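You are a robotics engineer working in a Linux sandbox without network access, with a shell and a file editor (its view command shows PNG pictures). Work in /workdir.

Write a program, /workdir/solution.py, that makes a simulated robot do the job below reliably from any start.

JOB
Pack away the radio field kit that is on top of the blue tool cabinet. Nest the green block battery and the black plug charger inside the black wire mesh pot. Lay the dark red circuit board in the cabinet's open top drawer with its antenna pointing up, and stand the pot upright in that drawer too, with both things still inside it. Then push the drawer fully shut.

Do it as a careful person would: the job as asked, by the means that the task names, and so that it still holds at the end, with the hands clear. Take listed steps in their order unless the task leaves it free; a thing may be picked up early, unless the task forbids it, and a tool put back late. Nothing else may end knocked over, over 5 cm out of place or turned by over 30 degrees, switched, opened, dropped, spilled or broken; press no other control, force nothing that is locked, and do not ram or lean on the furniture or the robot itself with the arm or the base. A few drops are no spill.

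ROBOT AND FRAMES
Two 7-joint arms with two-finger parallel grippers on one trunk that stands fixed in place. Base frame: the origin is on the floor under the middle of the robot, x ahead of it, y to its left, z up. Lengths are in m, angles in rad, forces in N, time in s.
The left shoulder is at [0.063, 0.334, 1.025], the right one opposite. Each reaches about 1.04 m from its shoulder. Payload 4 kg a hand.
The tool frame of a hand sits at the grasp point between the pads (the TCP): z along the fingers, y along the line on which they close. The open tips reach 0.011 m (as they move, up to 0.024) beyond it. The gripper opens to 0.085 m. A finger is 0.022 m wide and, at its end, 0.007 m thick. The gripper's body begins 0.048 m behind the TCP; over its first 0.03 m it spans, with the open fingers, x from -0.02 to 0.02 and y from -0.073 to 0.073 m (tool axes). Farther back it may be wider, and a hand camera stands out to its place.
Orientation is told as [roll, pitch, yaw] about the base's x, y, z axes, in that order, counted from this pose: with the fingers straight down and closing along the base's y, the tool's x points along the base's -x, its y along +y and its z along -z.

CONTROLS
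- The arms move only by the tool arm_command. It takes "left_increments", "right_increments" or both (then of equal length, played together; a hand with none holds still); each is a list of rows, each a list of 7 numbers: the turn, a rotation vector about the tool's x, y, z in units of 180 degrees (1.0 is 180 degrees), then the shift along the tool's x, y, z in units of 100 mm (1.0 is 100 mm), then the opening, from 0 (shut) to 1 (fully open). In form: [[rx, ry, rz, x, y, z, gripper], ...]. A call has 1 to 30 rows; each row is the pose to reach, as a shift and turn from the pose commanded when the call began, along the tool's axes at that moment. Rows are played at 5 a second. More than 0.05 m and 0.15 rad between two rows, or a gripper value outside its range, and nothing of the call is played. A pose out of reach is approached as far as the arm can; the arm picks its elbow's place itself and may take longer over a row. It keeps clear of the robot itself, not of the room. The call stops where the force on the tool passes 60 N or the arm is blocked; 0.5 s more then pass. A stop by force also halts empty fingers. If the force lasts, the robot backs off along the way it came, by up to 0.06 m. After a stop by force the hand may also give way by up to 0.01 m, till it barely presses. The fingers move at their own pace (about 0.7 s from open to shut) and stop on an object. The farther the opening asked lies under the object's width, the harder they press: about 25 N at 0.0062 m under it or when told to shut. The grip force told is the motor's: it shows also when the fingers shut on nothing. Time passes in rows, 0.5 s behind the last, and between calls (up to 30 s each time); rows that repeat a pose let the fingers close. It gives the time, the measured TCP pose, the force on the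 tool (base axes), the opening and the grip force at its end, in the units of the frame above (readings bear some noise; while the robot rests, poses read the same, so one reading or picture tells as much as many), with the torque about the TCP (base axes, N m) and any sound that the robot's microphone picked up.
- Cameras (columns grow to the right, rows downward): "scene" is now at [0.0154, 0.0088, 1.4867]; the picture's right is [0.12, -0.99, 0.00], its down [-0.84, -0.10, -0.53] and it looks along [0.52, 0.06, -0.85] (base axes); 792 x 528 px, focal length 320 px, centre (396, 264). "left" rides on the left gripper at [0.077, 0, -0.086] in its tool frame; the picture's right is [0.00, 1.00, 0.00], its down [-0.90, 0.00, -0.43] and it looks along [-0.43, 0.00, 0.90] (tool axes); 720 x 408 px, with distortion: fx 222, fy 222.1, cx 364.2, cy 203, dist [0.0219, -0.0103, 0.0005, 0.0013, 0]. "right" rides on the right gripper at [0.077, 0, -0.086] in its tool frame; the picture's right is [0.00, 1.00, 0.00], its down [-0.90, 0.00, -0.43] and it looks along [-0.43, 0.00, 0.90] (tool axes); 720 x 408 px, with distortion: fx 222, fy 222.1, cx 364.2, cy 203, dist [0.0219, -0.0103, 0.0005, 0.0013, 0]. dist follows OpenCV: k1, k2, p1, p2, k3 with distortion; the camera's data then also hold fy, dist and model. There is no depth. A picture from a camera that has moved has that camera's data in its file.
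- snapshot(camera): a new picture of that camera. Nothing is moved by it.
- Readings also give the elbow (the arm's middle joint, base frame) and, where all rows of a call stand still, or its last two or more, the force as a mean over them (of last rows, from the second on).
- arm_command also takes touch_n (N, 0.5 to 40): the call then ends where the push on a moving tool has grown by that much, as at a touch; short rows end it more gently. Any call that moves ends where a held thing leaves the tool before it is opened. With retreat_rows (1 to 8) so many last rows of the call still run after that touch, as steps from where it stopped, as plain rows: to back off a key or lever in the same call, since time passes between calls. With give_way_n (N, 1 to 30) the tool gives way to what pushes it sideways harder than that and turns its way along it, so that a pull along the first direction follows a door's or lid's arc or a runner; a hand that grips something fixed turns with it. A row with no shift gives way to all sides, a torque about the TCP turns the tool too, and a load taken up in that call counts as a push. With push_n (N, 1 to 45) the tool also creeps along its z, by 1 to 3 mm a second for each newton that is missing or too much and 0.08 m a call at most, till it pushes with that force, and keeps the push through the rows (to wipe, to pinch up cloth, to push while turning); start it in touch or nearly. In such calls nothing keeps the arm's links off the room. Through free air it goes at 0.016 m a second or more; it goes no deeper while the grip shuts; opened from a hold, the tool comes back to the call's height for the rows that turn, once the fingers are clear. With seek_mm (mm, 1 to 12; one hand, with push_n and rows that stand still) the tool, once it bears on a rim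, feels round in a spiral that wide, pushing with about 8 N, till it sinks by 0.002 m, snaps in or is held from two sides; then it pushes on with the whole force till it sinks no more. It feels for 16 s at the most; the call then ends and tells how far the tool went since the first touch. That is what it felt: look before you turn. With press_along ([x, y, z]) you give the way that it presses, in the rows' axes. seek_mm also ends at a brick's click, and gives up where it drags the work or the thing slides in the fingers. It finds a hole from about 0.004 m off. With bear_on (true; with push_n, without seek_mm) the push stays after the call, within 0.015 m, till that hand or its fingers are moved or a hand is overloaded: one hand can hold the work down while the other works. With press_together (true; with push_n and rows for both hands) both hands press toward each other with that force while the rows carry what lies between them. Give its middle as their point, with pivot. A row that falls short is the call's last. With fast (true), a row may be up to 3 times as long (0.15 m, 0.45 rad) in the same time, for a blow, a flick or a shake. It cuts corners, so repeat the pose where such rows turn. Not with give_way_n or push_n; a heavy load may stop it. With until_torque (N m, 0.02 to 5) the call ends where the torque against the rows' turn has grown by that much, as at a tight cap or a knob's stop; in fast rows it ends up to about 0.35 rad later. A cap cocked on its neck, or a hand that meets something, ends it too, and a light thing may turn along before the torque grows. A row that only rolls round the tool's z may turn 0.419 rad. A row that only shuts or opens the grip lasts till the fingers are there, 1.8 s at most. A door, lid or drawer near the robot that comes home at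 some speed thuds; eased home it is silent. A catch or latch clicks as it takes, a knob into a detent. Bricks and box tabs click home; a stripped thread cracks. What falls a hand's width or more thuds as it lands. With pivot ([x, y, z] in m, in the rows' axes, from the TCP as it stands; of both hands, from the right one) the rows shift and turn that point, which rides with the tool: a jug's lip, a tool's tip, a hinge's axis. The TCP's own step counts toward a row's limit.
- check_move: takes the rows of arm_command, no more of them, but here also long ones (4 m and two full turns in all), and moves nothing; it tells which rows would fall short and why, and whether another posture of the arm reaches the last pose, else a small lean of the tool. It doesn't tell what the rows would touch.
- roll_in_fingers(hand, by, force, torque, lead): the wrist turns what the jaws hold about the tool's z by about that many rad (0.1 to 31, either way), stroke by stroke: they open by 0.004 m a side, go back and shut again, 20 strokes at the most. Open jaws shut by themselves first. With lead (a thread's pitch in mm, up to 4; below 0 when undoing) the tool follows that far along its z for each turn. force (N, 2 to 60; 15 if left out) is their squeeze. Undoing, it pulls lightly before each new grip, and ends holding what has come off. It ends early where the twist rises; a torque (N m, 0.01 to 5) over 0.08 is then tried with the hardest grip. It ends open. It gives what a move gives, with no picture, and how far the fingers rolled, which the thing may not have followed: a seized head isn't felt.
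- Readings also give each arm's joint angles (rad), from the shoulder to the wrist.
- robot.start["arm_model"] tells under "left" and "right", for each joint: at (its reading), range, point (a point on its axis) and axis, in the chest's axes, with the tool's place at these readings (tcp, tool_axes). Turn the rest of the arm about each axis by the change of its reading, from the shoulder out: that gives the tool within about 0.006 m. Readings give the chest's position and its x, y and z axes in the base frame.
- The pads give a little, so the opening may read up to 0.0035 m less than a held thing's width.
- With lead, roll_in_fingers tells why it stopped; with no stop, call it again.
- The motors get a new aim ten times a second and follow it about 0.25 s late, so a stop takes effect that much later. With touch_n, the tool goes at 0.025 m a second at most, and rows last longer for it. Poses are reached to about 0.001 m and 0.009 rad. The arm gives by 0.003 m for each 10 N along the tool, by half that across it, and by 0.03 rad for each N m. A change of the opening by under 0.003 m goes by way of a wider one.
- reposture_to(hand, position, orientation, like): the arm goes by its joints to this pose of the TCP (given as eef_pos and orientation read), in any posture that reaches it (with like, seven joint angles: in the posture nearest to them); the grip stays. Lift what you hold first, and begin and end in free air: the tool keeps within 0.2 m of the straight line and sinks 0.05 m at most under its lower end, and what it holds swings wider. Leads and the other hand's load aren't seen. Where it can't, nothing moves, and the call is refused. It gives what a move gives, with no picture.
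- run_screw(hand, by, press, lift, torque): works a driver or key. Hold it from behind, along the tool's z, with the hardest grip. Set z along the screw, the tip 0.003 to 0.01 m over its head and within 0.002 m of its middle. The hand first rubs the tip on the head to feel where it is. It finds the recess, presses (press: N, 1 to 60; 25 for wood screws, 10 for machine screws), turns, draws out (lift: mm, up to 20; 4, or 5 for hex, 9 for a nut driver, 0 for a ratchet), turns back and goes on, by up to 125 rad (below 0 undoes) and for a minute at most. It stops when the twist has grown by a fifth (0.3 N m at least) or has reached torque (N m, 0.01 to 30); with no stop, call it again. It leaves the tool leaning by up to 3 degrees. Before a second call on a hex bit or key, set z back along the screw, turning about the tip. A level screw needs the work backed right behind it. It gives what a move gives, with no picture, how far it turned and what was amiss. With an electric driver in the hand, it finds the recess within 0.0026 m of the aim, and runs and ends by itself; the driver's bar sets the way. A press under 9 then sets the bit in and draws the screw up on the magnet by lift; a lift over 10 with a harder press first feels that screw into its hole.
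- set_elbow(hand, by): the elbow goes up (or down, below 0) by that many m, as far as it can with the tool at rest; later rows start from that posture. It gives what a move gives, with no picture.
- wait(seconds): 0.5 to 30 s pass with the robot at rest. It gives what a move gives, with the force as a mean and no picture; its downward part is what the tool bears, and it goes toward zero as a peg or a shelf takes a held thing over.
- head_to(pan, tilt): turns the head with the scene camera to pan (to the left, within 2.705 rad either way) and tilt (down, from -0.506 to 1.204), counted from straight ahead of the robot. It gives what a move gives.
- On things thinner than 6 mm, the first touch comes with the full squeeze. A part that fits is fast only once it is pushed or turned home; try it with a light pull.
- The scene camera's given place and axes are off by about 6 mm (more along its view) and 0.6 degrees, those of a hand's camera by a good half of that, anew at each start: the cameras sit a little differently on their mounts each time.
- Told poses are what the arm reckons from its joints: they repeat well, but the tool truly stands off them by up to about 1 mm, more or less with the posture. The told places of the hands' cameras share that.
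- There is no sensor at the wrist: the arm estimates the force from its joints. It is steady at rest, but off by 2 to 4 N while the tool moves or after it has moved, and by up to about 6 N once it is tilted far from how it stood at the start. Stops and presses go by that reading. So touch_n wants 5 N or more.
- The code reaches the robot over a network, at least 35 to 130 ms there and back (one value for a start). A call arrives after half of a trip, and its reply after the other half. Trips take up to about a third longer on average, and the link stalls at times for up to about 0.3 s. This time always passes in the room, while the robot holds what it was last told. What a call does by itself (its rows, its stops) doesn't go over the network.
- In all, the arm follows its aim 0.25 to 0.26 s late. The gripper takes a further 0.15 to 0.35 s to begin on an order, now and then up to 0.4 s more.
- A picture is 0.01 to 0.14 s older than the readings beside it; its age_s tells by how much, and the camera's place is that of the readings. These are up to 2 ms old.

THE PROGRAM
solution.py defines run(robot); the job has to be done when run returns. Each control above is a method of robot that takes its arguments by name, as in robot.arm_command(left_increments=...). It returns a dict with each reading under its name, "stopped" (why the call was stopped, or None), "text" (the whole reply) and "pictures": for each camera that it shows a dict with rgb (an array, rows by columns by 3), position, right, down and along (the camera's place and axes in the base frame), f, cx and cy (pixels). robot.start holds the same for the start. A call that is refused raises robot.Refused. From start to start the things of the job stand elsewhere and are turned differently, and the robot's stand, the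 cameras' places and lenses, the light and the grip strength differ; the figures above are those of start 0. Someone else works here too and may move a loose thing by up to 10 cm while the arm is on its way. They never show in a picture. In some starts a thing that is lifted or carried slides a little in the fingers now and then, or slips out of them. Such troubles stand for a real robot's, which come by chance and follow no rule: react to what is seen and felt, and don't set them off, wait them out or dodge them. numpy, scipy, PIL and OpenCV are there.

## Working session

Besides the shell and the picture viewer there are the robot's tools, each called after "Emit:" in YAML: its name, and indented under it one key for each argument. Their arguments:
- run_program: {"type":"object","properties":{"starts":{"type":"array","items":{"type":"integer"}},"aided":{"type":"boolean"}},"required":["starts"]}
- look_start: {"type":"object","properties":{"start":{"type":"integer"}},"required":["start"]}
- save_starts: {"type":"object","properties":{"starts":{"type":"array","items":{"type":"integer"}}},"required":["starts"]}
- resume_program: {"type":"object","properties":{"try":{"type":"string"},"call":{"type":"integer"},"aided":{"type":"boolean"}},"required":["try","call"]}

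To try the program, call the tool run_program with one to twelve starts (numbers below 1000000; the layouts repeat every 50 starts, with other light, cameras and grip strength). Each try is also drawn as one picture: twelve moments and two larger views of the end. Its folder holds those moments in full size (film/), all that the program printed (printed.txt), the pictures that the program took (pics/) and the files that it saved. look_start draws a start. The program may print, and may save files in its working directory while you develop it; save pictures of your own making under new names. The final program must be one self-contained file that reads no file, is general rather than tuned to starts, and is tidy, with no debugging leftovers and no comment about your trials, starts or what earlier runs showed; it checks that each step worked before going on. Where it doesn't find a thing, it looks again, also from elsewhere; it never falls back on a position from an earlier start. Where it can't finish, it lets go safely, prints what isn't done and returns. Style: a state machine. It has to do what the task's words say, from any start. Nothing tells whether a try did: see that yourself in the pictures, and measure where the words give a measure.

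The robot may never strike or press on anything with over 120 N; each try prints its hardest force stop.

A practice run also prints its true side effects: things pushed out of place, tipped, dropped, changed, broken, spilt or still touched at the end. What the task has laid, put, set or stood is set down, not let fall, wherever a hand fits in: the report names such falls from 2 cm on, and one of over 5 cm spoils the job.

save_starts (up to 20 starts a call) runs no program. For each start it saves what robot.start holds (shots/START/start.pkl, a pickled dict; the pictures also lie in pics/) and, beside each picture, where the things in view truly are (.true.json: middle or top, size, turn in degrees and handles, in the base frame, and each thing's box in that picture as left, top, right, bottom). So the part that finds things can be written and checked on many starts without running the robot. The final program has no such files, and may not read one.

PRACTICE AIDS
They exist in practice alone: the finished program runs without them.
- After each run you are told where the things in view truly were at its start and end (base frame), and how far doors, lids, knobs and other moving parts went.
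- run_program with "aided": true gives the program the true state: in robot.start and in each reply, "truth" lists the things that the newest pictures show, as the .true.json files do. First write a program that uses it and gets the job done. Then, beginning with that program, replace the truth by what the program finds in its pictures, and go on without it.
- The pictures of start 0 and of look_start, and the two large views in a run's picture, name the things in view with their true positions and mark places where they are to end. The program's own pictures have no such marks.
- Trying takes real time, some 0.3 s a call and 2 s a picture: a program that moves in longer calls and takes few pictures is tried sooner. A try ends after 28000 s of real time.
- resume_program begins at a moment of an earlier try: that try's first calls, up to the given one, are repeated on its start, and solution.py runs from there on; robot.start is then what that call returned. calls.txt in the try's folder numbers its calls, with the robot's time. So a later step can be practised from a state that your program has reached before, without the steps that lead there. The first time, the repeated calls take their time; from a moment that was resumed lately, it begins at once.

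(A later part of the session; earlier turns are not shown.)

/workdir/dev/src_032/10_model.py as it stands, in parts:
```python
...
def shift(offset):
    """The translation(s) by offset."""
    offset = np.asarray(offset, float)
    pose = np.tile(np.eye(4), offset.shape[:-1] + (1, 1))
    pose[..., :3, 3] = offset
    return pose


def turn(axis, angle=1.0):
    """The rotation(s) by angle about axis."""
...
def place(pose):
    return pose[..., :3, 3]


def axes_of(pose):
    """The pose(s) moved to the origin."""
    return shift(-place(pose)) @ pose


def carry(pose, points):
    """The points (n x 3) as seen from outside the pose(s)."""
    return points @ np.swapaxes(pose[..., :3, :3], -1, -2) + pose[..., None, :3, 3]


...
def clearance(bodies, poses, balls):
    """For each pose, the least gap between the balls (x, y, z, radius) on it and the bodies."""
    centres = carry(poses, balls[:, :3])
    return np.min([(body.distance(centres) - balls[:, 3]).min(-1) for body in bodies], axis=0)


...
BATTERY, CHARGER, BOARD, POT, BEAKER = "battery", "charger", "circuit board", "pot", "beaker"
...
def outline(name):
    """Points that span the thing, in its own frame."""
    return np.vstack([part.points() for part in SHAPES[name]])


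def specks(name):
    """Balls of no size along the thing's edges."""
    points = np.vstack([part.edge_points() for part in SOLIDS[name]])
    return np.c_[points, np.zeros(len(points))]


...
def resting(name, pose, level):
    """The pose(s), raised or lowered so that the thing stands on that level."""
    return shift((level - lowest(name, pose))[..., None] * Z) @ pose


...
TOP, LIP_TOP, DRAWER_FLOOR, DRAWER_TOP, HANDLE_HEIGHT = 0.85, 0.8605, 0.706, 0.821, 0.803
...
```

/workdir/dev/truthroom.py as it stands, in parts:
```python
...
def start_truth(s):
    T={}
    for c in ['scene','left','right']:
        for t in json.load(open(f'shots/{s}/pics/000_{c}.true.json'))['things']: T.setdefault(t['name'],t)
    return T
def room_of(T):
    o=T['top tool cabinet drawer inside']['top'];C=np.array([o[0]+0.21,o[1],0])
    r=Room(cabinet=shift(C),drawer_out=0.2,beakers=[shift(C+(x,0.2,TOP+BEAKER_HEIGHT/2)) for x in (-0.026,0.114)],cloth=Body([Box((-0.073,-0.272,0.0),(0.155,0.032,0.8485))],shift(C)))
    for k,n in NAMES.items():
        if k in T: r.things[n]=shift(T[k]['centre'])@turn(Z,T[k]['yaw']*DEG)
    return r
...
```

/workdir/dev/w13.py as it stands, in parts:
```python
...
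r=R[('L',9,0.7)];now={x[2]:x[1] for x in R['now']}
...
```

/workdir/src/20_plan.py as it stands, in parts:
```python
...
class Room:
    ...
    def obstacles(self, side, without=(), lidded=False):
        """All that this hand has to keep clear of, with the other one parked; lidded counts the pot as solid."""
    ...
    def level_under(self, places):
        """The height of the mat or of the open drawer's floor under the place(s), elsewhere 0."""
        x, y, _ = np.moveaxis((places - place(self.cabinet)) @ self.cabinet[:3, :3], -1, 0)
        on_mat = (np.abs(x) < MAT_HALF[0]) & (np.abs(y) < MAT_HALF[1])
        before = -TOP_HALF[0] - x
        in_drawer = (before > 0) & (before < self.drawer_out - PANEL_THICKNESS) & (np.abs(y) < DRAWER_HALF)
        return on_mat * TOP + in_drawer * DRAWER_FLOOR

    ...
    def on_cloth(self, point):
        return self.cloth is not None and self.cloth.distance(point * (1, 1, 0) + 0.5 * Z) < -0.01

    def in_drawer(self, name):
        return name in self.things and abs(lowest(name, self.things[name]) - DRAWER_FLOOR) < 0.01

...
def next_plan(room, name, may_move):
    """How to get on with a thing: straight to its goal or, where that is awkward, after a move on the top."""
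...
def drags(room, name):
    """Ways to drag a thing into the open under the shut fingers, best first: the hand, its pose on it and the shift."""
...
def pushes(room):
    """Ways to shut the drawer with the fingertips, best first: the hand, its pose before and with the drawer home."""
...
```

```bash
cd /workdir && cat src/20_plan.py
```

```text
# ---------------------------------------------------------------------------- planning

TRAVEL_GAP = 0.03   # room kept on the way from one place to another
APPROACH = 0.06     # the straight last stretch toward a grasp
LET_GO = 0.005      # the fingers open by this much more than a thing's width to release it
SHALLOW = 0.012     # a grip no deeper than this keeps to the middle of the thing
DRAG = 0.05         # how far a thing that is hemmed in is dragged at a time
PUSH_START = 0.025  # the fingertips begin so far before the drawer's handle
FAIR_GRASP, FAIR_ENDING = 8.0, 10.0  # costs beyond which a first move is worth its trouble
RIM_WIDTH = POT_OUTER - POT_INNER
# The part that is taken, the thing's axis along which the fingers close, their depth, their y on it and a cost.
GRIPS = {BATTERY: [(0, 1, 0.022, 0, 0), (0, 0, 0.022, 0, 0), (0, 1, 0.014, 0, 3), (0, 0, 0.014, 0, 3)],
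         CHARGER: [(0, 1, 0.020, 0, 0), (0, 2, 0.020, 0, 0), (0, 1, 0.0093, 0, 9)],
         BOARD: [(0, 0, 0.0055, 0.004, 0), (0, 0, 0.0055, 0.024, 3), (0, 0, 0.0055, 0.044, 5),
                 (1, 1, 0.010, 0, 2), (1, 1, 0.007, 0, 6)]}
# A slanted grasp lets a small thing hang deep into the pot and pass its rim with room to spare.
BEST_SLANT = {BATTERY: 40 * DEG, CHARGER: 45 * DEG, BOARD: 0, POT: 0}


@dataclass
class Room:
    """What is known of the workplace."""
    cabinet: np.ndarray = None
    drawer_out: float = 0.0
    things: dict = field(default_factory=dict)   # the poses of those that are not in the pot
    nested: set = field(default_factory=set)     # the names of those that are
    stowed: set = field(default_factory=set)     # and of those that have been set down in the drawer
    beakers: list = field(default_factory=list)  # their poses
    cloth: Body = None
    failed_grasps: list = field(default_factory=list)

    def obstacles(self, side, without=(), lidded=False):
        """All that this hand has to keep clear of, with the other one parked; lidded counts the pot as solid."""
        bodies = [Body(furniture(self.drawer_out), self.cabinet), TRUNK]
        bodies += [Body(SOLIDS[BEAKER], pose) for pose in self.beakers]
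        bodies += [Body([Box((-0.06, -0.07, -HAND - 0.05), (0.10, 0.07, 0.02))], pose)
                   for other, pose in PARKED.items() if other != side]
        bodies += [Body((SOLIDS if lidded else SHAPES)[name], pose)
                   for name, pose in self.things.items() if name not in without]
        return bodies + ([self.cloth] if self.cloth else [])

    def level_under(self, places):
        """The height of the mat or of the open drawer's floor under the place(s), elsewhere 0."""
        x, y, _ = np.moveaxis((places - place(self.cabinet)) @ self.cabinet[:3, :3], -1, 0)
        on_mat = (np.abs(x) < MAT_HALF[0]) & (np.abs(y) < MAT_HALF[1])
        before = -TOP_HALF[0] - x
        in_drawer = (before > 0) & (before < self.drawer_out - PANEL_THICKNESS) & (np.abs(y) < DRAWER_HALF)
        return on_mat * TOP + in_drawer * DRAWER_FLOOR

    def settled(self, pots):
        """The pot's upright pose(s), tilted where it stands on the mat but reaches over the front lip."""
        back = place(inverse(self.cabinet) @ pots)[..., 0] + POT_OUTER
        span = back + MAT_HALF[0]
        leans = (span < 2 * POT_OUTER - 0.003) & (self.level_under(place(pots)) == TOP)
        heel = self.cabinet @ shift(back[..., None] * X + TOP * Z)
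        return heel @ turn(Y, leans * np.arctan2(LIP_TOP - TOP, span)) @ inverse(heel) @ pots

    def on_cloth(self, point):
        return self.cloth is not None and self.cloth.distance(point * (1, 1, 0) + 0.5 * Z) < -0.01

    def in_drawer(self, name):
        return name in self.things and abs(lowest(name, self.things[name]) - DRAWER_FLOOR) < 0.01

    def slide_drawer(self, out):
        """Notes that the drawer, with what is in it, now is that far out."""
        way = shift((self.drawer_out - out) * self.cabinet[:3, 0])
        self.things = {name: way @ pose if self.in_drawer(name) else pose for name, pose in self.things.items()}
        self.drawer_out = out


@dataclass
class Grasp:
    name: str
    side: str
    pose: np.ndarray      # the tool when the fingers shut
    hold: np.ndarray      # the thing in the tool frame once they have
    width: float
    opening: float        # the fingers on the way in
    cost: float

    @property
    def ready(self):
        return self.pose @ shift(-APPROACH * Z)

    def balls(self, opening=None):
        """The hand with the thing in it."""
        load = specks(self.name)
        load[:, :3] = carry(self.hold, load[:, :3])
        return np.vstack([hand_balls(opening or self.width), load])


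def line(start, end, step=0.008, angle=0.06):
    """Poses from start to end, evenly spaced, both included."""
    offset, vector = place(end) - place(start), rotation_vector(inverse(start) @ end)
    count = int(max(length(offset) / step, length(vector) / angle)) + 2
    share = np.linspace(0, 1, count)
    return shift(share[:, None] * offset) @ start @ turn(vector, share)


def passable(side, poses, balls, bodies, gap):
    """Whether the arm can follow the poses without a flip, keeping the gap."""
    if not np.isfinite(strain(side, poses[difference(poses[0], poses)[0] > 0.015])).all():
        return False
    if np.abs(np.diff(posture(side, poses)[0], axis=0)).max(initial=0) > 0.6:
        return False
    return clearance(bodies, poses, balls).min() >= gap


def sweeps(side, start, end, upright):
    """Ways across from start to end, before any obstacle is considered."""
    offset = place(end) - place(start)
    if upright:
        yaw = rotation_vector(end @ inverse(start))[2]
        for angle in (yaw, yaw - 2 * np.pi * np.sign(yaw)):
            share = np.linspace(0, 1, int(length(offset) / 0.015 + abs(angle) / 0.12) + 2)
            early, late = np.minimum(2 * share, 1), np.maximum(2 * share - 1, 0)
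            for moved, turned in ((share, share), (early, late), (late, early)):
                yield shift(place(start) + moved[:, None] * offset) @ turn(Z, turned * angle) @ axes_of(start)
        return
    first, last = posture(side, start)[0], posture(side, end)[0]
    share = np.linspace(0, 1, int(max(length(offset) / 0.015, np.abs(last - first).max() / 0.08)) + 2)[:, None]
    poses = tool_pose(side, first + share * (last - first))
    yield shift(place(start) + share * offset) @ axes_of(poses)
    yield poses


def leads(side, pose, balls, bodies, gap):
    """Short, clear ways out from the pose: up, then back along the fingers."""
    ways = []
    for up, back in ((0, 0), (0, 0.035), (0, 0.08), (0.025, 0.035), (0.025, 0.08), (0, 0.13), (0.05, 0.08)):
        corner = shift(up * Z) @ pose
        ways.append(np.concatenate([line(pose, corner), line(corner, corner @ shift(-back * Z))]))
    return [way for way in ways if passable(side, way, balls, bodies, gap)]


def raised(poses, balls, bodies, gap):
    """The way through the poses, lifted wherever that is needed to keep the gap."""
    lifts = np.arange(0, 0.25, 0.01)
    blocked = clearance(bodies, shift(lifts[:, None, None] * Z) @ poses, balls) < gap
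    need = np.pad((blocked * (lifts[:, None] + 0.01)).max(0), 1, mode="edge")
    poses = shift(np.max([need[:-2], need[1:-1], need[2:]], axis=0)[:, None] * Z) @ poses
    return np.concatenate([line(a, b, 0.02, 0.12)[:-1] for a, b in zip(poses, poses[1:])] + [poses[-1:]])


def route(side, start, end, balls, bodies, upright=False):
    """Legs (lists of poses) from start to end that pass over everything, or None.

    A load that has to stay upright is kept as low as its way allows. Any other way leads high
    enough to clear the pot wherever it stands.
    """
    gap = min(GAP, clearance(bodies, np.array([start, end]), balls).min()) - 0.001
    distance, angle = difference(start, end)
    if distance < 0.03 and angle < 0.4 and passable(side, line(start, end), balls, bodies, gap):
        return [start[None], line(start, end), end[None]]
    exits, entries = leads(side, start, balls, bodies, gap), leads(side, end, balls, bodies, gap)[:3]
    for height, room in ((TRAVEL_GAP if upright else POT_HEIGHT + 0.02, TRAVEL_GAP), (0.015, 0.012)):
        for into, out in product(entries, exits):
            for poses in sweeps(side, out[-1], into[-1], upright):
                lift = TOP + height - (carry(poses, balls[:, :3])[..., 2] - balls[:, 3]).min(-1)
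                poses = shift((lift if upright else np.maximum(lift, 0))[:, None] * Z) @ poses
                if np.isfinite(strain(side, poses)).all():
                    across = raised(poses, balls, bodies, room)
                    legs = [np.concatenate([out, line(out[-1], across[0])]), across,
                            np.concatenate([line(across[-1], into[-1]), into[::-1]])]
                    if passable(side, np.concatenate(legs), balls, bodies, gap):
                        return legs
    return None


def top_of(box, pose):
    return carry(pose, box.middle[None])[0] + np.abs(pose[2, :3]) @ box.half * Z


def grip_lines(name, pose):
    """Yields where the fingers can take the thing.

    Each is a point on its top, the closing direction, the width, how far the pads may go
    along it and below it, and a cost.
    """
    if name == POT:
        rim = carry(pose, ring(POT_OUTER - RIM_WIDTH / 2, POT_HEIGHT / 2, 18))
        for top, (depth, cost) in product(rim, [(0.026, 0), (0.017, 3)]):
            yield top, unit((top - rim.mean(0)) * (1, 1, 0)), RIM_WIDTH, -0.008, depth, cost
        return
    axes = pose[:3, :3].T
    for index, axis, depth, aside, cost in GRIPS[name]:
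        part = SHAPES[name][index]
        if abs(axes[axis, 2]) < 0.5:
            top, closing = top_of(part, pose) + aside * axes[1], unit(axes[axis] * (1, 1, 0))
            spare = max(np.abs(axes @ np.cross(closing, Z)) @ part.half - 0.012, 0)
            yield top, closing, 2 * part.half[axis], spare * (name != BOARD and depth > SHALLOW), depth, cost


def grasp_choices(name, pose):
    """Tool poses round the thing, the same as if square to it, the widths and the costs."""
    small = name in (BATTERY, CHARGER)
    leans = np.arange(-21, 22, 7) * DEG if small else [0.0]
    skews = np.arange(-40, 41, 10) * DEG if small else [0.0]
    flip, slant, lean, skew = grid([0, np.pi], np.arange(-67.5, 68, 7.5) * DEG, leans, skews)
    choices = []
    for top, closing, width, spare, depth, extra in grip_lines(name, pose):
        best = BEST_SLANT[name] if depth > SHALLOW else 0
        cost = ((np.abs(slant) - best) / (25 * DEG)) ** 2 + (lean / (5 * DEG)) ** 2 + (skew / (7 * DEG)) ** 2
        heading = turn(Z, np.arctan2(closing[1], closing[0]) - np.pi / 2)
        upright = turn(Y, -slant) @ turn(Z, flip) @ FINGERS_DOWN
        square, actual = heading @ upright, heading @ turn(Z, skew) @ turn(X, lean) @ upright
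        corner = 0.008 * np.cos(slant) + 0.011 * np.abs(np.sin(slant))
        deepest = np.maximum(top[2] - depth, lowest(name, pose) + 0.0015 + (width / 2 + 0.015) * np.abs(np.sin(lean)))
        point = top - np.outer(np.clip(slant / (45 * DEG), -1, 1) * spare, heading[:3, 0])
        point[:, 2] = deepest + corner
        pad = shift((0.008 - fingertip(width)) * Z)
        choices.append((shift(point) @ actual @ pad, shift(point) @ square @ pad, 0 * cost + width, cost + extra))
    return [np.concatenate(column) for column in zip(*choices)]


def hidden(room, side, target, tools):
    """Whether something else stands between the hand's camera and the target, for each tool pose."""
    points = target + np.linspace(0.25, 1, 8)[:, None, None] * (place(tools @ HAND_CAMERA) - target)
    bodies = [body for body in room.obstacles(side, lidded=True) if length(place(body.pose) - target) > 0.001]
    return np.min([body.distance(points).min(0) for body in bodies], axis=0) < 0.015


def grasps(room, name, sides=SIDES, like=None):
    """The reachable, unobstructed grasps of a thing, best first; like is a pose to keep near."""
    pose, found = room.things[name], []
    tools, squares, widths, plain = grasp_choices(name, pose)
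    for failed in room.failed_grasps:
        distance, angle = difference(failed, tools)
        plain += 5 * ((distance < 0.02) & (angle < 25 * DEG))
    unlike = 0 * plain if like is None else 8 * difference(like, tools)[1] + 100 * difference(like, tools)[0]
    for side, width in product(sides, np.unique(widths)):
        cost = plain + unlike + strain(side, tools) + strain(side, tools @ shift(-APPROACH * Z))
        order = np.array([i for i in np.argsort(cost) if np.isfinite(cost[i]) and widths[i] == width], int)
        if not len(order):
            continue
        shut = clearance(room.obstacles(side, without=[name]), tools[order], hand_balls(width))
        order, shut = order[shut >= GAP][:150], shut[shut >= GAP][:150]
        if not len(order):
            continue
        cost[order] += 2 * hidden(room, side, place(pose), tools[order] @ shift(-APPROACH * Z))
        way_in = tools[order] @ shift(-np.linspace(0, APPROACH, 5)[:, None, None] * Z)
        for extra, narrowness in ((0.024, 0), (0.016, 0.4), (0.010, 1.5)):
            opening = min(width + extra, FULL_OPENING)
            gap = np.minimum(clearance(room.obstacles(side), way_in, hand_balls(opening)).min(0), shut)
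            total = cost[order] + narrowness + (np.maximum(0.008 - gap, 0) / 0.004) ** 2
            found += [(total[k], Grasp(name, side, tools[i], inverse(squares[i]) @ pose, width, opening,
                                       total[k] - unlike[i])) for k, i in enumerate(order) if gap[k] >= GAP]
    return [grasp for _, grasp in sorted(found, key=lambda entry: entry[0])]


def nestings(room, grasp):
    """Ways into the pot for the held thing, best first: the tool's pose over the rim and at the release."""
    pot = place(room.things[POT])
    rim = pot[2] + POT_HEIGHT / 2
    floor = rim - POT_HEIGHT + POT_FLOOR
    outward = unit((pot - MIRROR[grasp.side][:3, :3] @ SHOULDER) * (1, 1, 0))
    yaw, slant = grid(np.arange(0, 360, 15) * DEG, np.arange(0, 46, 5) * DEG)
    tools = turn(np.cross(outward, Z), slant) @ turn(Z, yaw) @ FINGERS_DOWN
    hand = hand_balls(grasp.width + LET_GO)
    load, fingers = carry(tools @ grasp.hold, outline(grasp.name)), carry(tools, hand[:, :3])

    # Centre what goes in, then lower it until the knuckles are at the rim or the thing at the bottom.
    entering = np.concatenate([load, fingers[:, :PAD_BALLS]], axis=1)[..., :2]
    padding = np.r_[np.zeros(load.shape[1]), hand[:PAD_BALLS, 3]]
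    centre = entering.mean(1)
    for step in range(2, 80):
        farthest = (length(entering - centre[:, None]) + padding).argmax(1)
        centre += (entering[np.arange(len(tools)), farthest] - centre) / step
    spare = POT_INNER - (length(entering - centre[:, None]) + padding).max(1)
    inside = np.maximum(POT_INNER - length(fingers[..., :2] - centre[:, None]), 0)
    reach = hand[:, 3] + 0.003
    over_rim = np.where(inside < reach, np.sqrt(np.maximum(reach ** 2 - inside ** 2, 0)) - fingers[..., 2], -1)
    height = np.maximum(rim + over_rim.max(1), floor + 0.001 - load[..., 2].min(1))
    release = shift(np.c_[pot[:2] - centre, height]) @ tools
    bottom = np.minimum(load[..., 2].min(1), (fingers[..., 2] - hand[:, 3]).min(1))
    above = shift(np.c_[pot[:2] - centre, rim + TRAVEL_GAP - bottom]) @ tools

    held = release @ grasp.hold
    fall = place(held)[:, 2] - floor
    cost = (fall / 0.02 + (np.maximum(0.008 - spare, 0) / 0.003) ** 2 + (slant / (30 * DEG)) ** 2
            + strain(grasp.side, release) + strain(grasp.side, above))
    if grasp.name == BATTERY:  # on its side it leaves the most room for the charger
        cost += 7 * np.maximum(np.abs(held[:, 2, 2]) - np.cos(60 * DEG), 0)
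    others = room.obstacles(grasp.side, without=[grasp.name, POT])
    cost[(clearance(others, release, hand) < GAP) | (spare < -0.002)] = np.inf
    return [(cost[i], above[i], release[i]) for i in np.argsort(cost) if np.isfinite(cost[i])]


def settings(room, grasp, spots, level, cost_of):
    """Ways to stand the held thing on one of the spots, best first: the tool's pose above and down."""
    index, yaw = grid(np.arange(len(spots)), np.arange(0, 360, 15) * DEG)
    things = resting(grasp.name, shift(spots[index]) @ turn(Z, yaw) @ levelled(grasp.pose @ grasp.hold), level)
    down = things @ inverse(grasp.hold)
    lift = TOP + TRAVEL_GAP + 0.005 - level
    above = shift(lift * Z) @ down
    cost = cost_of(things) + strain(grasp.side, down) + strain(grasp.side, above)
    cost += 0.15 * np.abs(posture(grasp.side, down)[0][:, 6] - posture(grasp.side, grasp.pose)[0][6])
    keep = np.argsort(cost)[:min(np.isfinite(cost).sum(), 500)]
    if not len(keep):
        return []
    down, above, cost = down[keep], above[keep], cost[keep]
    # Measured well above the floor, the gap tells how much room there is beside the hand and its load.
    way_down = shift(np.linspace(0.02, lift, 5)[:, None, None] * Z) @ down
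    bodies, balls = room.obstacles(grasp.side, without=[grasp.name]), grasp.balls(grasp.width + 2 * LET_GO)
    gap = np.minimum(clearance(bodies, way_down, balls).min(0), clearance(bodies, down, balls[PAD_BALLS:HAND_BALLS]))
    cost = np.where(gap < 2 * GAP, np.inf, cost + (np.maximum(0.022 - gap, 0) / 0.006) ** 2)
    return [(cost[i], above[i], down[i]) for i in np.argsort(cost) if np.isfinite(cost[i])]


def crowding(poses, spots, distance):
    return sum(np.maximum(distance - length(place(poses)[:, :2] - spot[:2]), 0) / 0.03 for spot in spots)


def drawer_places(room, grasp):
    """Ways to set the held thing into the open part of the drawer, away from what is there."""
    middle = -TOP_HALF[0] - (room.drawer_out - PANEL_THICKNESS) / 2
    x, y = grid(middle + np.linspace(-0.03, 0.03, 5), np.linspace(-0.21, 0.21, 13))
    others = [place(pose) for name, pose in room.things.items() if name != grasp.name and room.in_drawer(name)]

    def cost_of(things):
        sideways = place(inverse(room.cabinet) @ things)[:, 1]
        leaves_room = np.maximum(sideways + 0.13, 0) / 0.05 if grasp.name == BOARD else 0
        way = length(place(things @ inverse(grasp.hold)) - place(grasp.pose))
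        return crowding(things, others, 0.2) + leaves_room + 3 * way

    return settings(room, grasp, carry(room.cabinet, np.c_[x, y, 0 * x]), DRAWER_FLOOR, cost_of)


def top_places(room, grasp):
    """Ways to set the held thing on a free, handy spot at the front of the cabinet's top."""
    x, y = grid(np.linspace(-0.165, -0.125, 3), np.linspace(-0.26, 0.26, 27))
    others = [place(pose) for name, pose in room.things.items() if name != grasp.name]
    spacing = 0.28 if room.nested == {BATTERY, CHARGER} else 0.18  # a filled pot only has to be out of the way

    def cost_of(things):
        points = carry(things, outline(grasp.name))
        margin = 0.012 if grasp.name == POT else 0.025
        inside = (np.abs(carry(inverse(room.cabinet), points)[..., :2]) < MAT_HALF - margin).all((1, 2))
        if room.cloth:
            inside &= room.cloth.distance(points * (1, 1, 0) + TOP * Z).min(-1) > 0.003
        far = np.min([length((place(things) - MIRROR[side][:3, :3] @ SHOULDER)[:, :2]) for side in SIDES], axis=0)
        cost = crowding(things, others, spacing) + crowding(things, map(place, room.beakers), 0.13)
        way, angle = difference(grasp.pose, things @ inverse(grasp.hold))
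        return np.where(inside, cost + np.maximum(far - 0.66, 0) / 0.05 + 4 * way + 0.5 * angle, np.inf)

    return settings(room, grasp, carry(room.cabinet, np.c_[x, y, 0 * x]), TOP, cost_of)


@dataclass
class Plan:
    """How a thing is taken, and brought to its goal: nestings, drawer_places or top_places."""
    grasp: Grasp
    goal: object
    cost: float           # of the way it ends
    legs: list            # from the grasp to the pose above the goal
    above: np.ndarray
    down: np.ndarray


def delivery(room, grasp, goal, start=None):
    """The best plan for a thing held so, or None; start is the tool's pose if it has left the place of the grasp."""
    choices = goal(room, grasp)
    if start is not None:
        choices.sort(key=lambda choice: choice[0] + difference(start, choice[1])[1])
    bodies = room.obstacles(grasp.side, without=[grasp.name], lidded=True)
    for cost, above, down in choices[:3] + choices[3:60:8]:
        legs = route(grasp.side, grasp.pose if start is None else start, above, grasp.balls(), bodies,
                     upright=grasp.name in (BOARD, POT))
        if legs:
            return Plan(grasp, goal, cost, legs, above, down)
    return None


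def best_plan(room, name, goal):
    """The best of the plans that begin with clearly different grasps, or None."""
    tried, plans = [], []
    for grasp in grasps(room, name):
        if len(tried) == 10 or (len(tried) >= 4 and plans):
            break
        if all(other.side != grasp.side or difference(other.pose, grasp.pose)[1] > 20 * DEG for other in tried):
            tried.append(grasp)
            plans += filter(None, [delivery(room, grasp, goal)])
    return min(plans, key=lambda plan: plan.grasp.cost + plan.cost, default=None)


def next_plan(room, name, may_move):
    """How to get on with a thing: straight to its goal or, where that is awkward, after a move on the top."""
    goal = drawer_places if name in (BOARD, POT) else nestings

    def awkwardness(plan):
        return max(plan.grasp.cost - FAIR_GRASP, 0) + max(plan.cost - FAIR_ENDING, 0) if plan else np.inf

    direct = best_plan(room, name, goal)
    if not awkwardness(direct):
        return direct
    aside = best_plan(room, POT, top_places) if name != POT and may_move(POT) else None
    if aside:
        moved = replace(room, things={**room.things, POT: aside.down @ aside.grasp.hold})
        if awkwardness(best_plan(moved, name, goal)) < awkwardness(direct) - 3:
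            return aside
    if may_move(name) and (not direct or direct.grasp.cost > FAIR_GRASP):
        return best_plan(room, name, top_places) or direct
    return direct


def drags(room, name):
    """Ways to drag a thing into the open under the shut fingers, best first: the hand, its pose on it and the shift."""
    pose, found = room.things[name], []
    bearing, slant, roll = grid(np.arange(-60, 61, 15) * DEG, np.arange(0, 68, 7.5) * DEG, np.arange(0, 360, 15) * DEG)
    tools = turn(Z, bearing) @ turn(Y, -slant) @ turn(Z, roll) @ FINGERS_DOWN
    tips = carry(tools, Box((-0.011, -0.007, fingertip(0)), (0.011, 0.007, fingertip(0))).points())
    tools = shift(top_of(SHAPES[name][0], pose) - tips[np.arange(len(tools)), tips[..., 2].argmin(1)]) @ tools
    others = [place(other) for other in room.beakers + list(room.things.values()) if other is not pose]
    share, back = grid(np.linspace(0.1, 1.1, 4), np.linspace(0, APPROACH, 3))  # the fingers bear ahead of its middle
    for side, way in product(SIDES, ring(DRAG, 0, 12)):
        bodies = room.obstacles(side, without=[name])
        if clearance(bodies, shift(np.outer(share, way)) @ pose, specks(name)).min() < -0.002:
            continue
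        paths = shift(np.outer(share, way)[:, None]) @ tools @ shift(-np.outer(back, Z)[:, None])
        cost = slant + strain(side, paths[[0, -3]]).sum(0) + crowding(shift([way]) @ pose, others, 0.15) + way[0] / DRAG
        keep = np.flatnonzero(np.isfinite(cost))
        keep = keep[clearance(bodies, paths[0, keep], hand_balls(0)) > GAP]
        gap = clearance(bodies, paths[:, keep], hand_balls(0)).min(0)
        cost[keep] += np.maximum(0.015 - gap, 0) / 0.004
        found += [(cost[i], side, paths[0, i], way) for i in keep[gap > GAP]]
    return [entry[1:] for entry in sorted(found, key=lambda entry: entry[0])]


def viewpoints(room, side, target, distance, best_slant, roll):
    """Tool poses from which the hand's camera looks down at the target, with their costs, best first.

    They keep near the given distance, the slant of the view and the roll of the wrist.
    """
    outward = unit((target - MIRROR[side][:3, :3] @ SHOULDER) * (1, 1, 0))
    yaw, slant, farther = grid(np.arange(0, 360, 10) * DEG, np.arange(-15, 56, 5) * DEG, [0, 0.03, 0.06])
    cameras = turn(np.cross(outward, Z), slant) @ turn(Z, yaw) @ FINGERS_DOWN
    tools = shift(target) @ cameras @ shift(-(distance + farther)[:, None] * Z) @ inverse(HAND_CAMERA)
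    cost = (strain(side, tools) + ((slant - best_slant) / (12 * DEG)) ** 2 + farther / 0.03
            + 2 * np.abs(posture(side, tools)[0][:, 6] - roll) + 6 * hidden(room, side, target, tools))
    cost[clearance(room.obstacles(side), tools, hand_balls(FULL_OPENING)) < TRAVEL_GAP] = np.inf
    return [(cost[i], tools[i]) for i in np.argsort(cost) if np.isfinite(cost[i])]


def pushes(room):
    """Ways to shut the drawer with the fingertips, best first: the hand, its pose before and with the drawer home."""
    y, flip, first, last = grid(np.linspace(-0.2, 0.2, 9), [0, np.pi], *[np.arange(-20, 51, 10) * DEG] * 2)

    def touching(slant, out):
        tools = turn(Y, -slant) @ turn(Z, flip) @ FINGERS_DOWN
        corners = carry(tools, np.array([[x, 0, fingertip(0)] for x in (-0.011, 0.011)]))
        face = np.c_[0 * y - TOP_HALF[0] - HANDLE_DEPTH - out, y, 0 * y + HANDLE_HEIGHT]
        return room.cabinet @ shift(face - corners[np.arange(len(y)), corners[..., 0].argmax(1)]) @ tools

    before, home = touching(first, room.drawer_out + PUSH_START), touching(last, 0)
    found = []
    for side in SIDES:
        cost = (strain(side, home) + strain(side, before) + (y / 0.1) ** 2
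                + ((last - 30 * DEG) / (20 * DEG)) ** 2 + np.abs(last - first) / (10 * DEG))
        gap = np.minimum(clearance(room.obstacles(side), before, hand_balls(0)),
                         clearance(replace(room, drawer_out=-0.01).obstacles(side), home, hand_balls(0)))
        found += [(cost[i], side, before[i], home[i]) for i in np.flatnonzero(np.isfinite(cost) & (gap > 2 * GAP))]
    return [entry[1:] for entry in sorted(found, key=lambda entry: entry[0])]
```

```bash
cd /workdir && cat src/40_arm.py; cat dev/fuzz2.py; cat dev/truthroom.py; cat dev/tail.py; cat dev/ends.py
```

```text
# ---------------------------------------------------------------------------- moving

FREE, LOADED, LIFTING, SLOW = (0.030, 0.11), (0.018, 0.07), (0.010, 0.05), (0.006, 0.03)  # m and rad a row
TOUCH = 7.0          # N
FALLS_SHORT = 0.012  # m


class Trouble(Exception):
    """A step has not worked out; the state machine takes stock and goes on from there."""


def paced(poses, pace):
    """The path after its first pose, cut into rows of at most that length and turn."""
    steps = np.maximum(length(np.diff(place(poses), axis=0)) / pace[0],
                       length(rotation_vector(inverse(poses[:-1]) @ poses[1:])) / pace[1])
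    passed = np.r_[0, np.cumsum(steps + 1e-6)]
    marks = np.linspace(0, passed[-1], int(passed[-1]) + 2)[1:]
    index = np.clip(np.searchsorted(passed, marks) - 1, 0, len(steps) - 1)
    share = (marks - passed[index]) / (steps[index] + 1e-6)
    first, last = poses[index], poses[index + 1]
    return (shift(share[:, None] * (place(last) - place(first))) @ first
            @ turn(rotation_vector(inverse(first) @ last), share))


class Link:
    """The robot and its latest readings."""

    def __init__(self, robot):
        self.robot, self.readings = robot, robot.start

    def call(self, control, **arguments):
        try:
            reply = getattr(self.robot, control)(**arguments)
        except self.robot.Refused as refusal:
            raise Trouble(f"{control} was refused: {refusal}") from refusal
        self.readings = {**self.readings, **reply}
        return reply


class Arm:
    def __init__(self, link, side):
        self.link, self.side, self.opening = link, side, FULL_OPENING
        self.aim = self.pose  # the pose last commanded, from which the next rows count

    def reading(self, name):
        return np.array(self.link.readings[f"{self.side}_{name}"])

    @property
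    def pose(self):
        roll, pitch, yaw = self.reading("orientation")
        return shift(self.reading("eef_pos")) @ turn(Z, yaw) @ turn(Y, pitch) @ turn(X, roll) @ FINGERS_DOWN

    @property
    def width(self):
        return float(self.reading("grip_width"))

    def play(self, poses, **options):
        """One call through these poses; returns why it stopped, if it did."""
        steps = inverse(self.aim) @ poses
        grips = np.full(len(steps), self.opening / FULL_OPENING)
        rows = np.c_[rotation_vector(steps) / np.pi, place(steps) * 10, grips]
        stopped = self.link.call("arm_command", **{f"{self.side}_increments": rows.tolist()}, **options)["stopped"]
        in_touch = abs(self.reading("ft_force")).max() > TOUCH
        self.aim = poses[-1] if in_touch and not stopped else self.pose
        return stopped

    def grip(self, opening):
        self.opening = float(np.clip(opening, 0, FULL_OPENING))
        for _ in range(2):
            self.play(np.array([self.aim] * 3))

    def move(self, poses, pace):
        """Goes on from here through the poses, keeping the elbow up and off the walls."""
        rows = paced(np.concatenate([[self.aim], poses]), pace)
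        turned = np.cumsum(np.r_[0, difference(rows[:-1], rows[1:])[1]])
        calls = max(len(rows) // 28, int(turned[-1] / 1.0)) + 1
        for part in np.array_split(rows, min(calls, len(rows))):
            stopped = self.play(part)
            if stopped or difference(self.pose, part[-1])[0] > FALLS_SHORT:
                raise Trouble(f"the {self.side} arm did not get through: {stopped or 'it fell short'}")
            if length(self.reading("elbow") - elbow_place(self.side, self.pose)) > 0.055:
                self.link.call("set_elbow", hand=self.side, by=0.3)
                self.aim = self.pose

    def feel(self, pose, force=TOUCH):
        """Goes slowly straight to the pose, or until something is touched; returns the distance left."""
        rows = paced(np.array([self.aim, pose]), SLOW)
        for part in np.array_split(rows, len(rows) // 28 + 1):
            if self.play(part, touch_n=force) or difference(self.pose, part[-1])[0] > FALLS_SHORT:
                break
        return difference(self.pose, pose)[0]

    def rise(self, height):
        """Goes up to that height if it is lower, and toward the shoulder as far as its reach demands."""
        up = height - place(self.pose)[2]
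        if up > 0:
            inward = unit((MIRROR[self.side][:3, :3] @ SHOULDER - place(self.pose)) * (1, 1, 0))
            poses = shift(up * Z + np.outer(np.linspace(0, up, 8), inward)) @ self.pose
            self.feel(poses[np.isfinite(strain(self.side, poses)).argmax()], force=2 * TOUCH)

    def reposture(self, pose):
        """Goes to the pose by the joints, and there holds the elbow up."""
        angles = Rotation.from_matrix((pose @ FINGERS_DOWN)[:3, :3]).as_euler("xyz")
        stopped = self.link.call("reposture_to", hand=self.side, position=place(pose).tolist(),
                                 orientation=angles.tolist(), like=posture(self.side, pose)[0].tolist())["stopped"]
        self.aim = self.pose
        if stopped:
            raise Trouble(f"the {self.side} arm was stopped: {stopped}")
# fuzz2.py a b : board and pot (filled) as at the starts, with any turn and shoved by up to 10 cm
import sys,os
S=os.environ.get('SRC','src')
for f in(S+'/10_model.py',S+'/20_plan.py','dev/truthroom.py'):exec(open(f).read())
R=[room_of(start_truth(s)) for s in range(40)];far=[r for r in R if place(r.cabinet)[0]>0.85]
def case(k):
    rng=np.random.default_rng(k)
    while True:
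        r=far[rng.integers(len(far))];r=replace(r,things={n:r.things[n] for n in (BOARD,POT)},nested={BATTERY,CHARGER})
        d=lambda:rng.uniform(0.04,0.1)*place(turn(Z,rng.uniform(0,7))@shift(X))
        r.things[BOARD]=shift(d()*(k%2))@r.things[BOARD]@turn(Z,rng.uniform(0,7))
        r.things[POT]=shift(d())@r.things[POT] if k%4<2 else r.cabinet@shift([rng.uniform(-0.17,-0.12),rng.uniform(-0.15,-0.02),0.899])
        ok=True
        for n in (BOARD,POT):
            r.things[n]=resting(n,r.things[n],TOP+0.004*r.on_cloth(place(r.things[n])))
            ok&=r.level_under(place(r.things[n]))==TOP and clearance(r.obstacles('left',without=[n],lidded=True),r.things[n][None],specks(n))[0]>0
        if ok: return r
def solve(r):
    out=''
    for n in (BOARD,POT):
        moves=Counter()
        while True:
            p=next_plan(r,n,lambda k:moves[k]<2)
            if not p: return False,out+' NONE:'+n[:3]
            g=p.grasp;out+=f' {g.name[:3]}{g.width*1000:.0f} c{g.cost:.0f}>{p.cost:.0f}';r.things[g.name]=p.down@g.hold
            if p.goal is drawer_places: break
            moves[g.name]+=1;out+='M'
    return True,out
if __name__=='__main__':
  ks=range(int(sys.argv[1]),int(sys.argv[2])) if len(sys.argv)==3 else map(int,sys.argv[1].split(','))
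  for k in ks:
    r=case(k);B=r.things[BOARD];txt=f'C{np.round(place(r.cabinet)[:2],2)} board{np.round(place(B)[:2],2)} yaw{np.degrees(np.arctan2(B[1,0],B[0,0])):.0f} pot{np.round((place(r.things[POT])-place(B))[:2],2)}'
    ok,out=solve(r);print(k,'OK' if ok else 'FAIL',txt,out,flush=True)
import json,pickle,time
NAMES={'block battery':BATTERY,'plug charger':CHARGER,'pen pot':POT,'dark red radio development board':BOARD}
def start_truth(s):
    T={}
    for c in ['scene','left','right']:
        for t in json.load(open(f'shots/{s}/pics/000_{c}.true.json'))['things']: T.setdefault(t['name'],t)
    return T
def room_of(T):
    o=T['top tool cabinet drawer inside']['top'];C=np.array([o[0]+0.21,o[1],0])
    r=Room(cabinet=shift(C),drawer_out=0.2,beakers=[shift(C+(x,0.2,TOP+BEAKER_HEIGHT/2)) for x in (-0.026,0.114)],cloth=Body([Box((-0.073,-0.272,0.0),(0.155,0.032,0.8485))],shift(C)))
    for k,n in NAMES.items():
        if k in T: r.things[n]=shift(T[k]['centre'])@turn(Z,T[k]['yaw']*DEG)
    return r
def tilt(p):return np.degrees(np.arccos(np.clip(-p[2,2],-1,1)))

# ---- practice only
import pickle,time
NAMES={'block battery':BATTERY,'plug charger':CHARGER,'pen pot':POT,'dark red radio development board':BOARD}
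KEY={v:k for k,v in NAMES.items()}
LOG=[];CALLS=[];KNOWN={};JOB=[];TRACE=[];FULL=[]
_call=Link.call
def call(self,control,**a):
    r=_call(self,control,**a);j=JOB[0]
    now={t['name']:t for t in r.get('truth',[])};KNOWN.update(now)
    CALLS.append((control,{k:v for k,v in a.items() if 'incr' not in k},{k:v for k,v in r.items() if k not in('pictures','truth')},TRACE[-1]))
    if control=='snapshot':
        cam=a['camera'];e=dict(cam=cam,pic=dict(r['pictures'][cam]),truth=now,known=dict(KNOWN),stack=[TRACE[-1]]*2,nested=set(j.room.nested),clock=self.readings['clock'],call=len(CALLS),things=dict(j.room.things))
        if cam!='scene':
            e.update(tool=j.arms[cam].pose,width=j.arms[cam].width,holding=j.holding)
            if j.plan: e.update(name=j.plan.grasp.name,hold=j.plan.grasp.hold)
        LOG.append(e)
    elif r['stopped'] and 'touch_n' not in a: print('  STOP',len(CALLS),r['stopped'][:0])
    return r
Link.call=call
_locate=locate
def locate(room,views,name,near=None):
    p,s=_locate(room,views,name,near)
    if name!=BEAKER:
        t=KNOWN.get(KEY[name]);err=np.nan if p is None or not t else 1000*length(place(p)-t['centre'])
        FULL.append(f'locate {len(LOG)-1} {name} n{len(views)} s{s:.2f} e{err:.1f}')
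        if (s<SURE or err>5) and name not in room.nested: print('  ',FULL[-1])
    return p,s
_left=has_left
def has_left(view,name,pose):
    s,b=match(view,PATTERNS[name],refine(evidence([view],name),name,pose[None],0.004)[0])[:,0];FULL.append(f'fit {len(LOG)-1} {name} {s/max(b,1e-6):.2f} b{b:.1f}')
    r=_left(view,name,pose)
    pass
    return r
_drawer=find_drawer
def find_drawer(views,cabinet):
    r=_drawer(views,cabinet);FULL.append(f'drawer {r}');return r
for st in State:
    if st is not State.DONE:
        def wrap_(n,f):
            def g(self):
                TRACE.append(n);t=time.process_time();c=len(CALLS)
                try: return f(self)
                finally:
                    p=self.plan
                    FULL.append(f'{n} calls {c}-{len(CALLS)} t{self.link.readings["clock"]:.0f} cpu{time.process_time()-t:.0f} '+(f'{p.grasp.name} {p.grasp.side} {p.goal.__name__} c{p.grasp.cost:.0f}>{p.cost:.0f} w{self.arm.width:.4f}' if p else ''))
            return g
        setattr(Job,st.name.lower(),wrap_(st.name.lower(),getattr(Job,st.name.lower())))
def run(robot):
    j=Job(robot);JOB.append(j)
    try: j.run()
    finally:
        print('steps',len(TRACE),'pics',len(LOG),[f for f in FULL if f.startswith('drawer')][-1:])
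        open('trace.txt','w').write('\n'.join(FULL)+'\n')
        pickle.dump(CALLS,open('calls.pkl','wb'));pickle.dump(LOG,open('log.pkl','wb'))
        pickle.dump((j.room.cabinet,j.mounts),open('cal.pkl','wb'))
# ends.py PREFIX: the program's last board check, pot check and drawer check of each try
import glob,sys,cv2,numpy as np
tiles=[]
for d in sorted(glob.glob(f'runs/{sys.argv[1]}*')):
    if 'Not done' in open(d+'/printed.txt').read(): continue
    P=sorted(glob.glob(d+'/pics/*.png'));row=[]
    for k,f in zip((-5,-2,-1),(P[-5],P[-2],P[-1])):
        im=cv2.imread(f);h,w=im.shape[:2];r=100 if k!=-1 else 200
        im=cv2.resize(im[h//2-r:h//2+r,w//2-r:w//2+r],(250,250),interpolation=cv2.INTER_CUBIC)
        row.append((255*(im/255.)**0.7).astype(np.uint8))
    im=np.hstack(row);cv2.putText(im,d.split('_')[1],(5,20),0,0.6,(0,255,255),2);tiles.append(im)
tiles+=[0*tiles[0]]*(len(tiles)%2)
cv2.imwrite('v/a.png',np.vstack([np.hstack(tiles[i:i+2]) for i in range(0,len(tiles),2)]))
```

```bash
cd /workdir && cat > dev/fuzz3.py <<'E'
# fuzz3.py a b : whole-job planning on the 50 layouts with one or two shoves at random moments
import sys,os
S=os.environ.get('SRC','src')
for f in(S+'/10_model.py',S+'/20_plan.py','dev/truthroom.py'):exec(open(f).read())
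def shove(r,n,rng):
    for _ in range(100):
        old=r.things[n]
        p=shift(rng.uniform(0.03,0.1)*place(turn(Z,rng.uniform(0,7))@shift(X)))@old
        p=shift(place(p))@turn(Z,rng.uniform(-0.6,0.6))@axes_of(p)
        p=resting(n,p,TOP+0.004*r.on_cloth(place(p)))
        pts=carry(p,outline(n))
        if (r.level_under(pts)==TOP).all() and clearance([b for b in r.obstacles('left',without=[n],lidded=True)[1:] if b is not r.cloth],p[None],specks(n))[0]>0.002:
            r.things[n]=p;return True
    return False
def solve(k):
    rng=np.random.default_rng(k);r=room_of(start_truth(k%50));out='';moves=Counter()
    when={(int(rng.integers(4))):None for _ in range(2)}
    for i,n in enumerate((BATTERY,CHARGER,BOARD,POT)):
        if i in when:
            cand=[m for m in r.things if not r.in_drawer(m)]
            m=n if rng.random()<0.6 else cand[rng.integers(len(cand))]
            out+=f' [shove {m[:3]} {shove(r,m,rng)}]'
        while True:
            p=next_plan(r,n,lambda t:moves[t]<2)
            if not p:
                if n in (BOARD,POT) or moves[n]>=4: return False,out+' NONE:'+n[:3],r
                d=drags(r,n);moves[n]+=1
                if not d: return False,out+' HEMMED:'+n[:3],r
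                r.things[n]=shift(d[0][2])@r.things[n];out+=' drag';continue
            g=p.grasp;out+=f' {g.name[:3]}{g.width*1000:.0f} c{g.cost:.0f}>{p.cost:.0f}'
            if p.goal is nestings: del r.things[n];r.nested.add(n);moves.clear();break
            r.things[g.name]=p.down@g.hold
            if p.goal is drawer_places: moves.clear();break
            moves[g.name]+=1;out+='M'
    return bool(pushes(r)),out,r
if __name__=='__main__':
  ks=range(int(sys.argv[1]),int(sys.argv[2])) if len(sys.argv)==3 else map(int,sys.argv[1].split(','))
  for k in ks:
    t=time.time();ok,out,r=solve(k);print(k,'OK' if ok else 'FAIL',f'{time.time()-t:.0f}s',out,flush=True)
E
export OMP_NUM_THREADS=1 OPENBLAS_NUM_THREADS=1
(timeout 560 python3 dev/fuzz3.py 0 100 > v/f3a.txt 2>&1 &) ; timeout 560 python3 dev/fuzz3.py 100 200 > v/f3b.txt 2>&1; cat v/f3a.txt v/f3b.txt | grep -c OK; grep -v OK v/f3a.txt v/f3b.txt; head -5 v/f3a.txt; sh build.sh dev
```

```text
70
0 OK 13s  bat18 c0>5 cha36 c0>7 [shove cir True] cir61 c0>1 [shove pot True] pot4 c0>1
1 OK 19s  bat26 c11>5M bat26 c0>6 [shove cha True] cha36 c0>10 [shove cir True] cir61 c1>1 pot4 c0>1
2 OK 12s  bat18 c0>4 [shove cha True] cha36 c4>8 cir61 c0>1 [shove pot True] pot4 c0>1
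3 OK 17s  [shove bat True] bat18 c0>9 cha36 c2>11 cir61 c0>1 [shove pot True] pot4 c2>1
4 OK 10s  bat18 c0>8 cha36 c0>9 [shove cir True] cir61 c1>1 [shove pot True] pot4 c1>1
```

Emit:
run_program:
  starts: [42,49,92,99]
  aided: true

```text
start 42: the program ran to its end; ended at 345 s after 164 calls; force stops 0; side effects: none; picture: runs/034_start42/film.png
truly, at the start (base frame, m): block battery middle [0.768, 0.1, 0.874], turned 90.0 degrees; pen pot middle [0.789, -0.05, 0.899], turned 70.0 degrees; plug charger middle [0.906, 0.041, 0.862], turned -61.0 degrees; dark red radio development board middle [0.802, -0.27, 0.858], turned 4.0 degrees; top tool cabinet drawer inside top [0.716, -0.04, 0.706], turned -90.0 degrees; top tool cabinet drawer middle [0.619, -0.04, 0.741], slid to 0.2 (shut 0.0, open 0.375)
truly, at the end (base frame, m): block battery middle [0.821, 0.027, 0.735], turned 106.0 degrees; pen pot middle [0.844, 0.027, 0.755], turned 78.0 degrees; plug charger middle [0.857, 0.02, 0.741], turned 134.0 degrees; dark red radio development board middle [0.822, -0.181, 0.714], turned 139.0 degrees; top tool cabinet drawer middle [0.819, -0.04, 0.741], slid to -0.0 (shut 0.0, open 0.375)
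truly, parts that move: top tool cabinet drawer slides from 0 (shut) to 375 (open) mm: 200 at the start, -0 to 200 on the way, -0 at the end; TARE key slides from 0 (shut) to 2 (open) mm: -0 at the start, -0 to -0 on the way, -0 at the end; hot plate switch turns from -12 (shut) to 12 (open) degrees: -12 at the start, -12 to -12 on the way, -12 at the end; hot plate heat knob turns from -120 (shut) to 120 (open) degrees: -0 at the start, -0 to -0 on the way, -0 at the end; hot plate cooling rotor turns from 0 (shut) to 360 (open) degrees: 0 at the start, 0 to 0 on the way, 0 at the end
The battery is in the pot.
The charger is on a handier spot.
The charger is in the pot.
The circuit board is in the drawer.
The pot is in the drawer.
The drawer is shut, and the job is done.
steps 44 pics 23 ['drawer -0.0014999999999999927']

start 49: the program ran to its end; ended at 267 s after 131 calls; force stops 0; side effects: none; picture: runs/034_start49/film.png
truly, at the start (base frame, m): block battery middle [0.928, 0.082, 0.874], turned -59.0 degrees; pen pot middle [0.743, -0.062, 0.899], turned 8.0 degrees; plug charger middle [0.796, 0.07, 0.862], turned -158.0 degrees; dark red radio development board middle [0.731, -0.274, 0.859], turned -94.0 degrees; top tool cabinet drawer inside top [0.716, -0.04, 0.706], turned -90.0 degrees; top tool cabinet drawer middle [0.619, -0.04, 0.741], slid to 0.2 (shut 0.0, open 0.375)
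truly, at the end (base frame, m): block battery middle [0.833, 0.006, 0.719], turned -51.0 degrees; pen pot middle [0.842, -0.007, 0.755], turned 19.0 degrees; plug charger middle [0.844, -0.01, 0.739], turned 129.0 degrees; dark red radio development board middle [0.807, -0.214, 0.714], turned -19.0 degrees; top tool cabinet drawer middle [0.819, -0.04, 0.741], slid to 0.0 (shut 0.0, open 0.375)
truly, parts that move: top tool cabinet drawer slides from 0 (shut) to 375 (open) mm: 200 at the start, -0 to 200 on the way, 0 at the end; TARE key slides from 0 (shut) to 2 (open) mm: -0 at the start, -0 to -0 on the way, -0 at the end; hot plate switch turns from -12 (shut) to 12 (open) degrees: -12 at the start, -12 to -12 on the way, -12 at the end; hot plate heat knob turns from -120 (shut) to 120 (open) degrees: -0 at the start, -0 to -0 on the way, -0 at the end; hot plate cooling rotor turns from 0 (shut) to 360 (open) degrees: 0 at the start, 0 to 0 on the way, 0 at the end; BTN0 button slides from 0 (shut) to 1 (open) mm: -0 at the start, -0 to -0 on the way, -0 at the end
The battery is in the pot.
The charger is in the pot.
The circuit board is in the drawer.
The pot is in the drawer.
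The drawer is shut, and the job is done.
steps 37 pics 20 ['drawer -0.0009999999999999922']

start 92: the program ran to its end; ended at 471 s after 222 calls; force stops 0; side effects: none; picture: runs/034_start92/film.png
truly, at the start (base frame, m): block battery middle [0.768, 0.1, 0.874], turned 90.0 degrees; pen pot middle [0.789, -0.05, 0.899], turned 70.0 degrees; plug charger middle [0.906, 0.041, 0.862], turned -61.0 degrees; dark red radio development board middle [0.802, -0.27, 0.858], turned 4.0 degrees; top tool cabinet drawer inside top [0.716, -0.04, 0.706], turned -90.0 degrees; top tool cabinet drawer middle [0.619, -0.04, 0.741], slid to 0.2 (shut 0.0, open 0.375)
truly, at the end (base frame, m): block battery middle [0.835, 0.047, 0.724], turned -82.0 degrees; pen pot middle [0.839, 0.063, 0.755], turned 86.0 degrees; plug charger middle [0.838, 0.073, 0.728], turned 175.0 degrees; dark red radio development board middle [0.819, -0.179, 0.714], turned 140.0 degrees; top tool cabinet drawer middle [0.819, -0.04, 0.741], slid to -0.0 (shut 0.0, open 0.375)
truly, parts that move: top tool cabinet drawer slides from 0 (shut) to 375 (open) mm: 200 at the start, -0 to 200 on the way, -0 at the end; TARE key slides from 0 (shut) to 2 (open) mm: -0 at the start, -0 to -0 on the way, -0 at the end; hot plate switch turns from -12 (shut) to 12 (open) degrees: -12 at the start, -12 to -12 on the way, -12 at the end; hot plate heat knob turns from -120 (shut) to 120 (open) degrees: -0 at the start, -0 to -0 on the way, -0 at the end; hot plate cooling rotor turns from 0 (shut) to 360 (open) degrees: 0 at the start, 0 to 0 on the way, 0 at the end; second tool cabinet drawer slides from 0 (shut) to 375 (open) mm: 0 at the start, 0 to 0 on the way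, 0 at the end
The battery is in the pot.
  STOP 58 
CARRY: the left arm did not get through: stopped in row 18 (left hand): the held thing left the tool; the commanded pose is now the measured one
  STOP 100 
CARRY: the left arm did not get through: stopped in row 12 (left hand): the held thing left the tool; the commanded pose is now the measured one
The charger is in the pot.
The circuit board is in the drawer.
The pot is in the drawer.
The drawer is shut, and the job is done.
steps 53 pics 36 ['drawer -0.0014999999999999927']

start 99: the program ran to its end; ended at 285 s after 134 calls; force stops 0; side effects: none; picture: runs/034_start99/film.png
truly, at the start (base frame, m): block battery middle [0.928, 0.082, 0.874], turned -59.0 degrees; pen pot middle [0.743, -0.062, 0.899], turned 8.0 degrees; plug charger middle [0.796, 0.07, 0.862], turned -158.0 degrees; dark red radio development board middle [0.731, -0.274, 0.859], turned -94.0 degrees; top tool cabinet drawer inside top [0.716, -0.04, 0.706], turned -90.0 degrees; top tool cabinet drawer middle [0.619, -0.04, 0.741], slid to 0.2 (shut 0.0, open 0.375); stub antenna middle [0.69, -0.309, 0.899], turned -94.0 degrees; radio module middle [0.699, -0.297, 0.87], turned -94.0 degrees
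truly, at the end (base frame, m): block battery middle [0.828, 0.007, 0.724], turned 64.0 degrees; pen pot middle [0.841, -0.006, 0.755], turned 21.0 degrees; plug charger middle [0.856, -0.001, 0.741], turned 65.0 degrees; dark red radio development board middle [0.807, -0.214, 0.714], turned -18.0 degrees; top tool cabinet drawer middle [0.819, -0.04, 0.741], slid to -0.0 (shut 0.0, open 0.375)
truly, parts that move: top tool cabinet drawer slides from 0 (shut) to 375 (open) mm: 200 at the start, -0 to 200 on the way, -0 at the end; TARE key slides from 0 (shut) to 2 (open) mm: -0 at the start, -0 to -0 on the way, -0 at the end; hot plate switch turns from -12 (shut) to 12 (open) degrees: -12 at the start, -12 to -12 on the way, -12 at the end; hot plate heat knob turns from -120 (shut) to 120 (open) degrees: -0 at the start, -0 to -0 on the way, -0 at the end; hot plate cooling rotor turns from 0 (shut) to 360 (open) degrees: 0 at the start, 0 to 0 on the way, 0 at the end
The battery is in the pot.
The charger is in the pot.
The circuit board is in the drawer.
The pot is in the drawer.
The drawer is shut, and the job is done.
steps 37 pics 20 ['drawer -0.0004999999999999918']
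```

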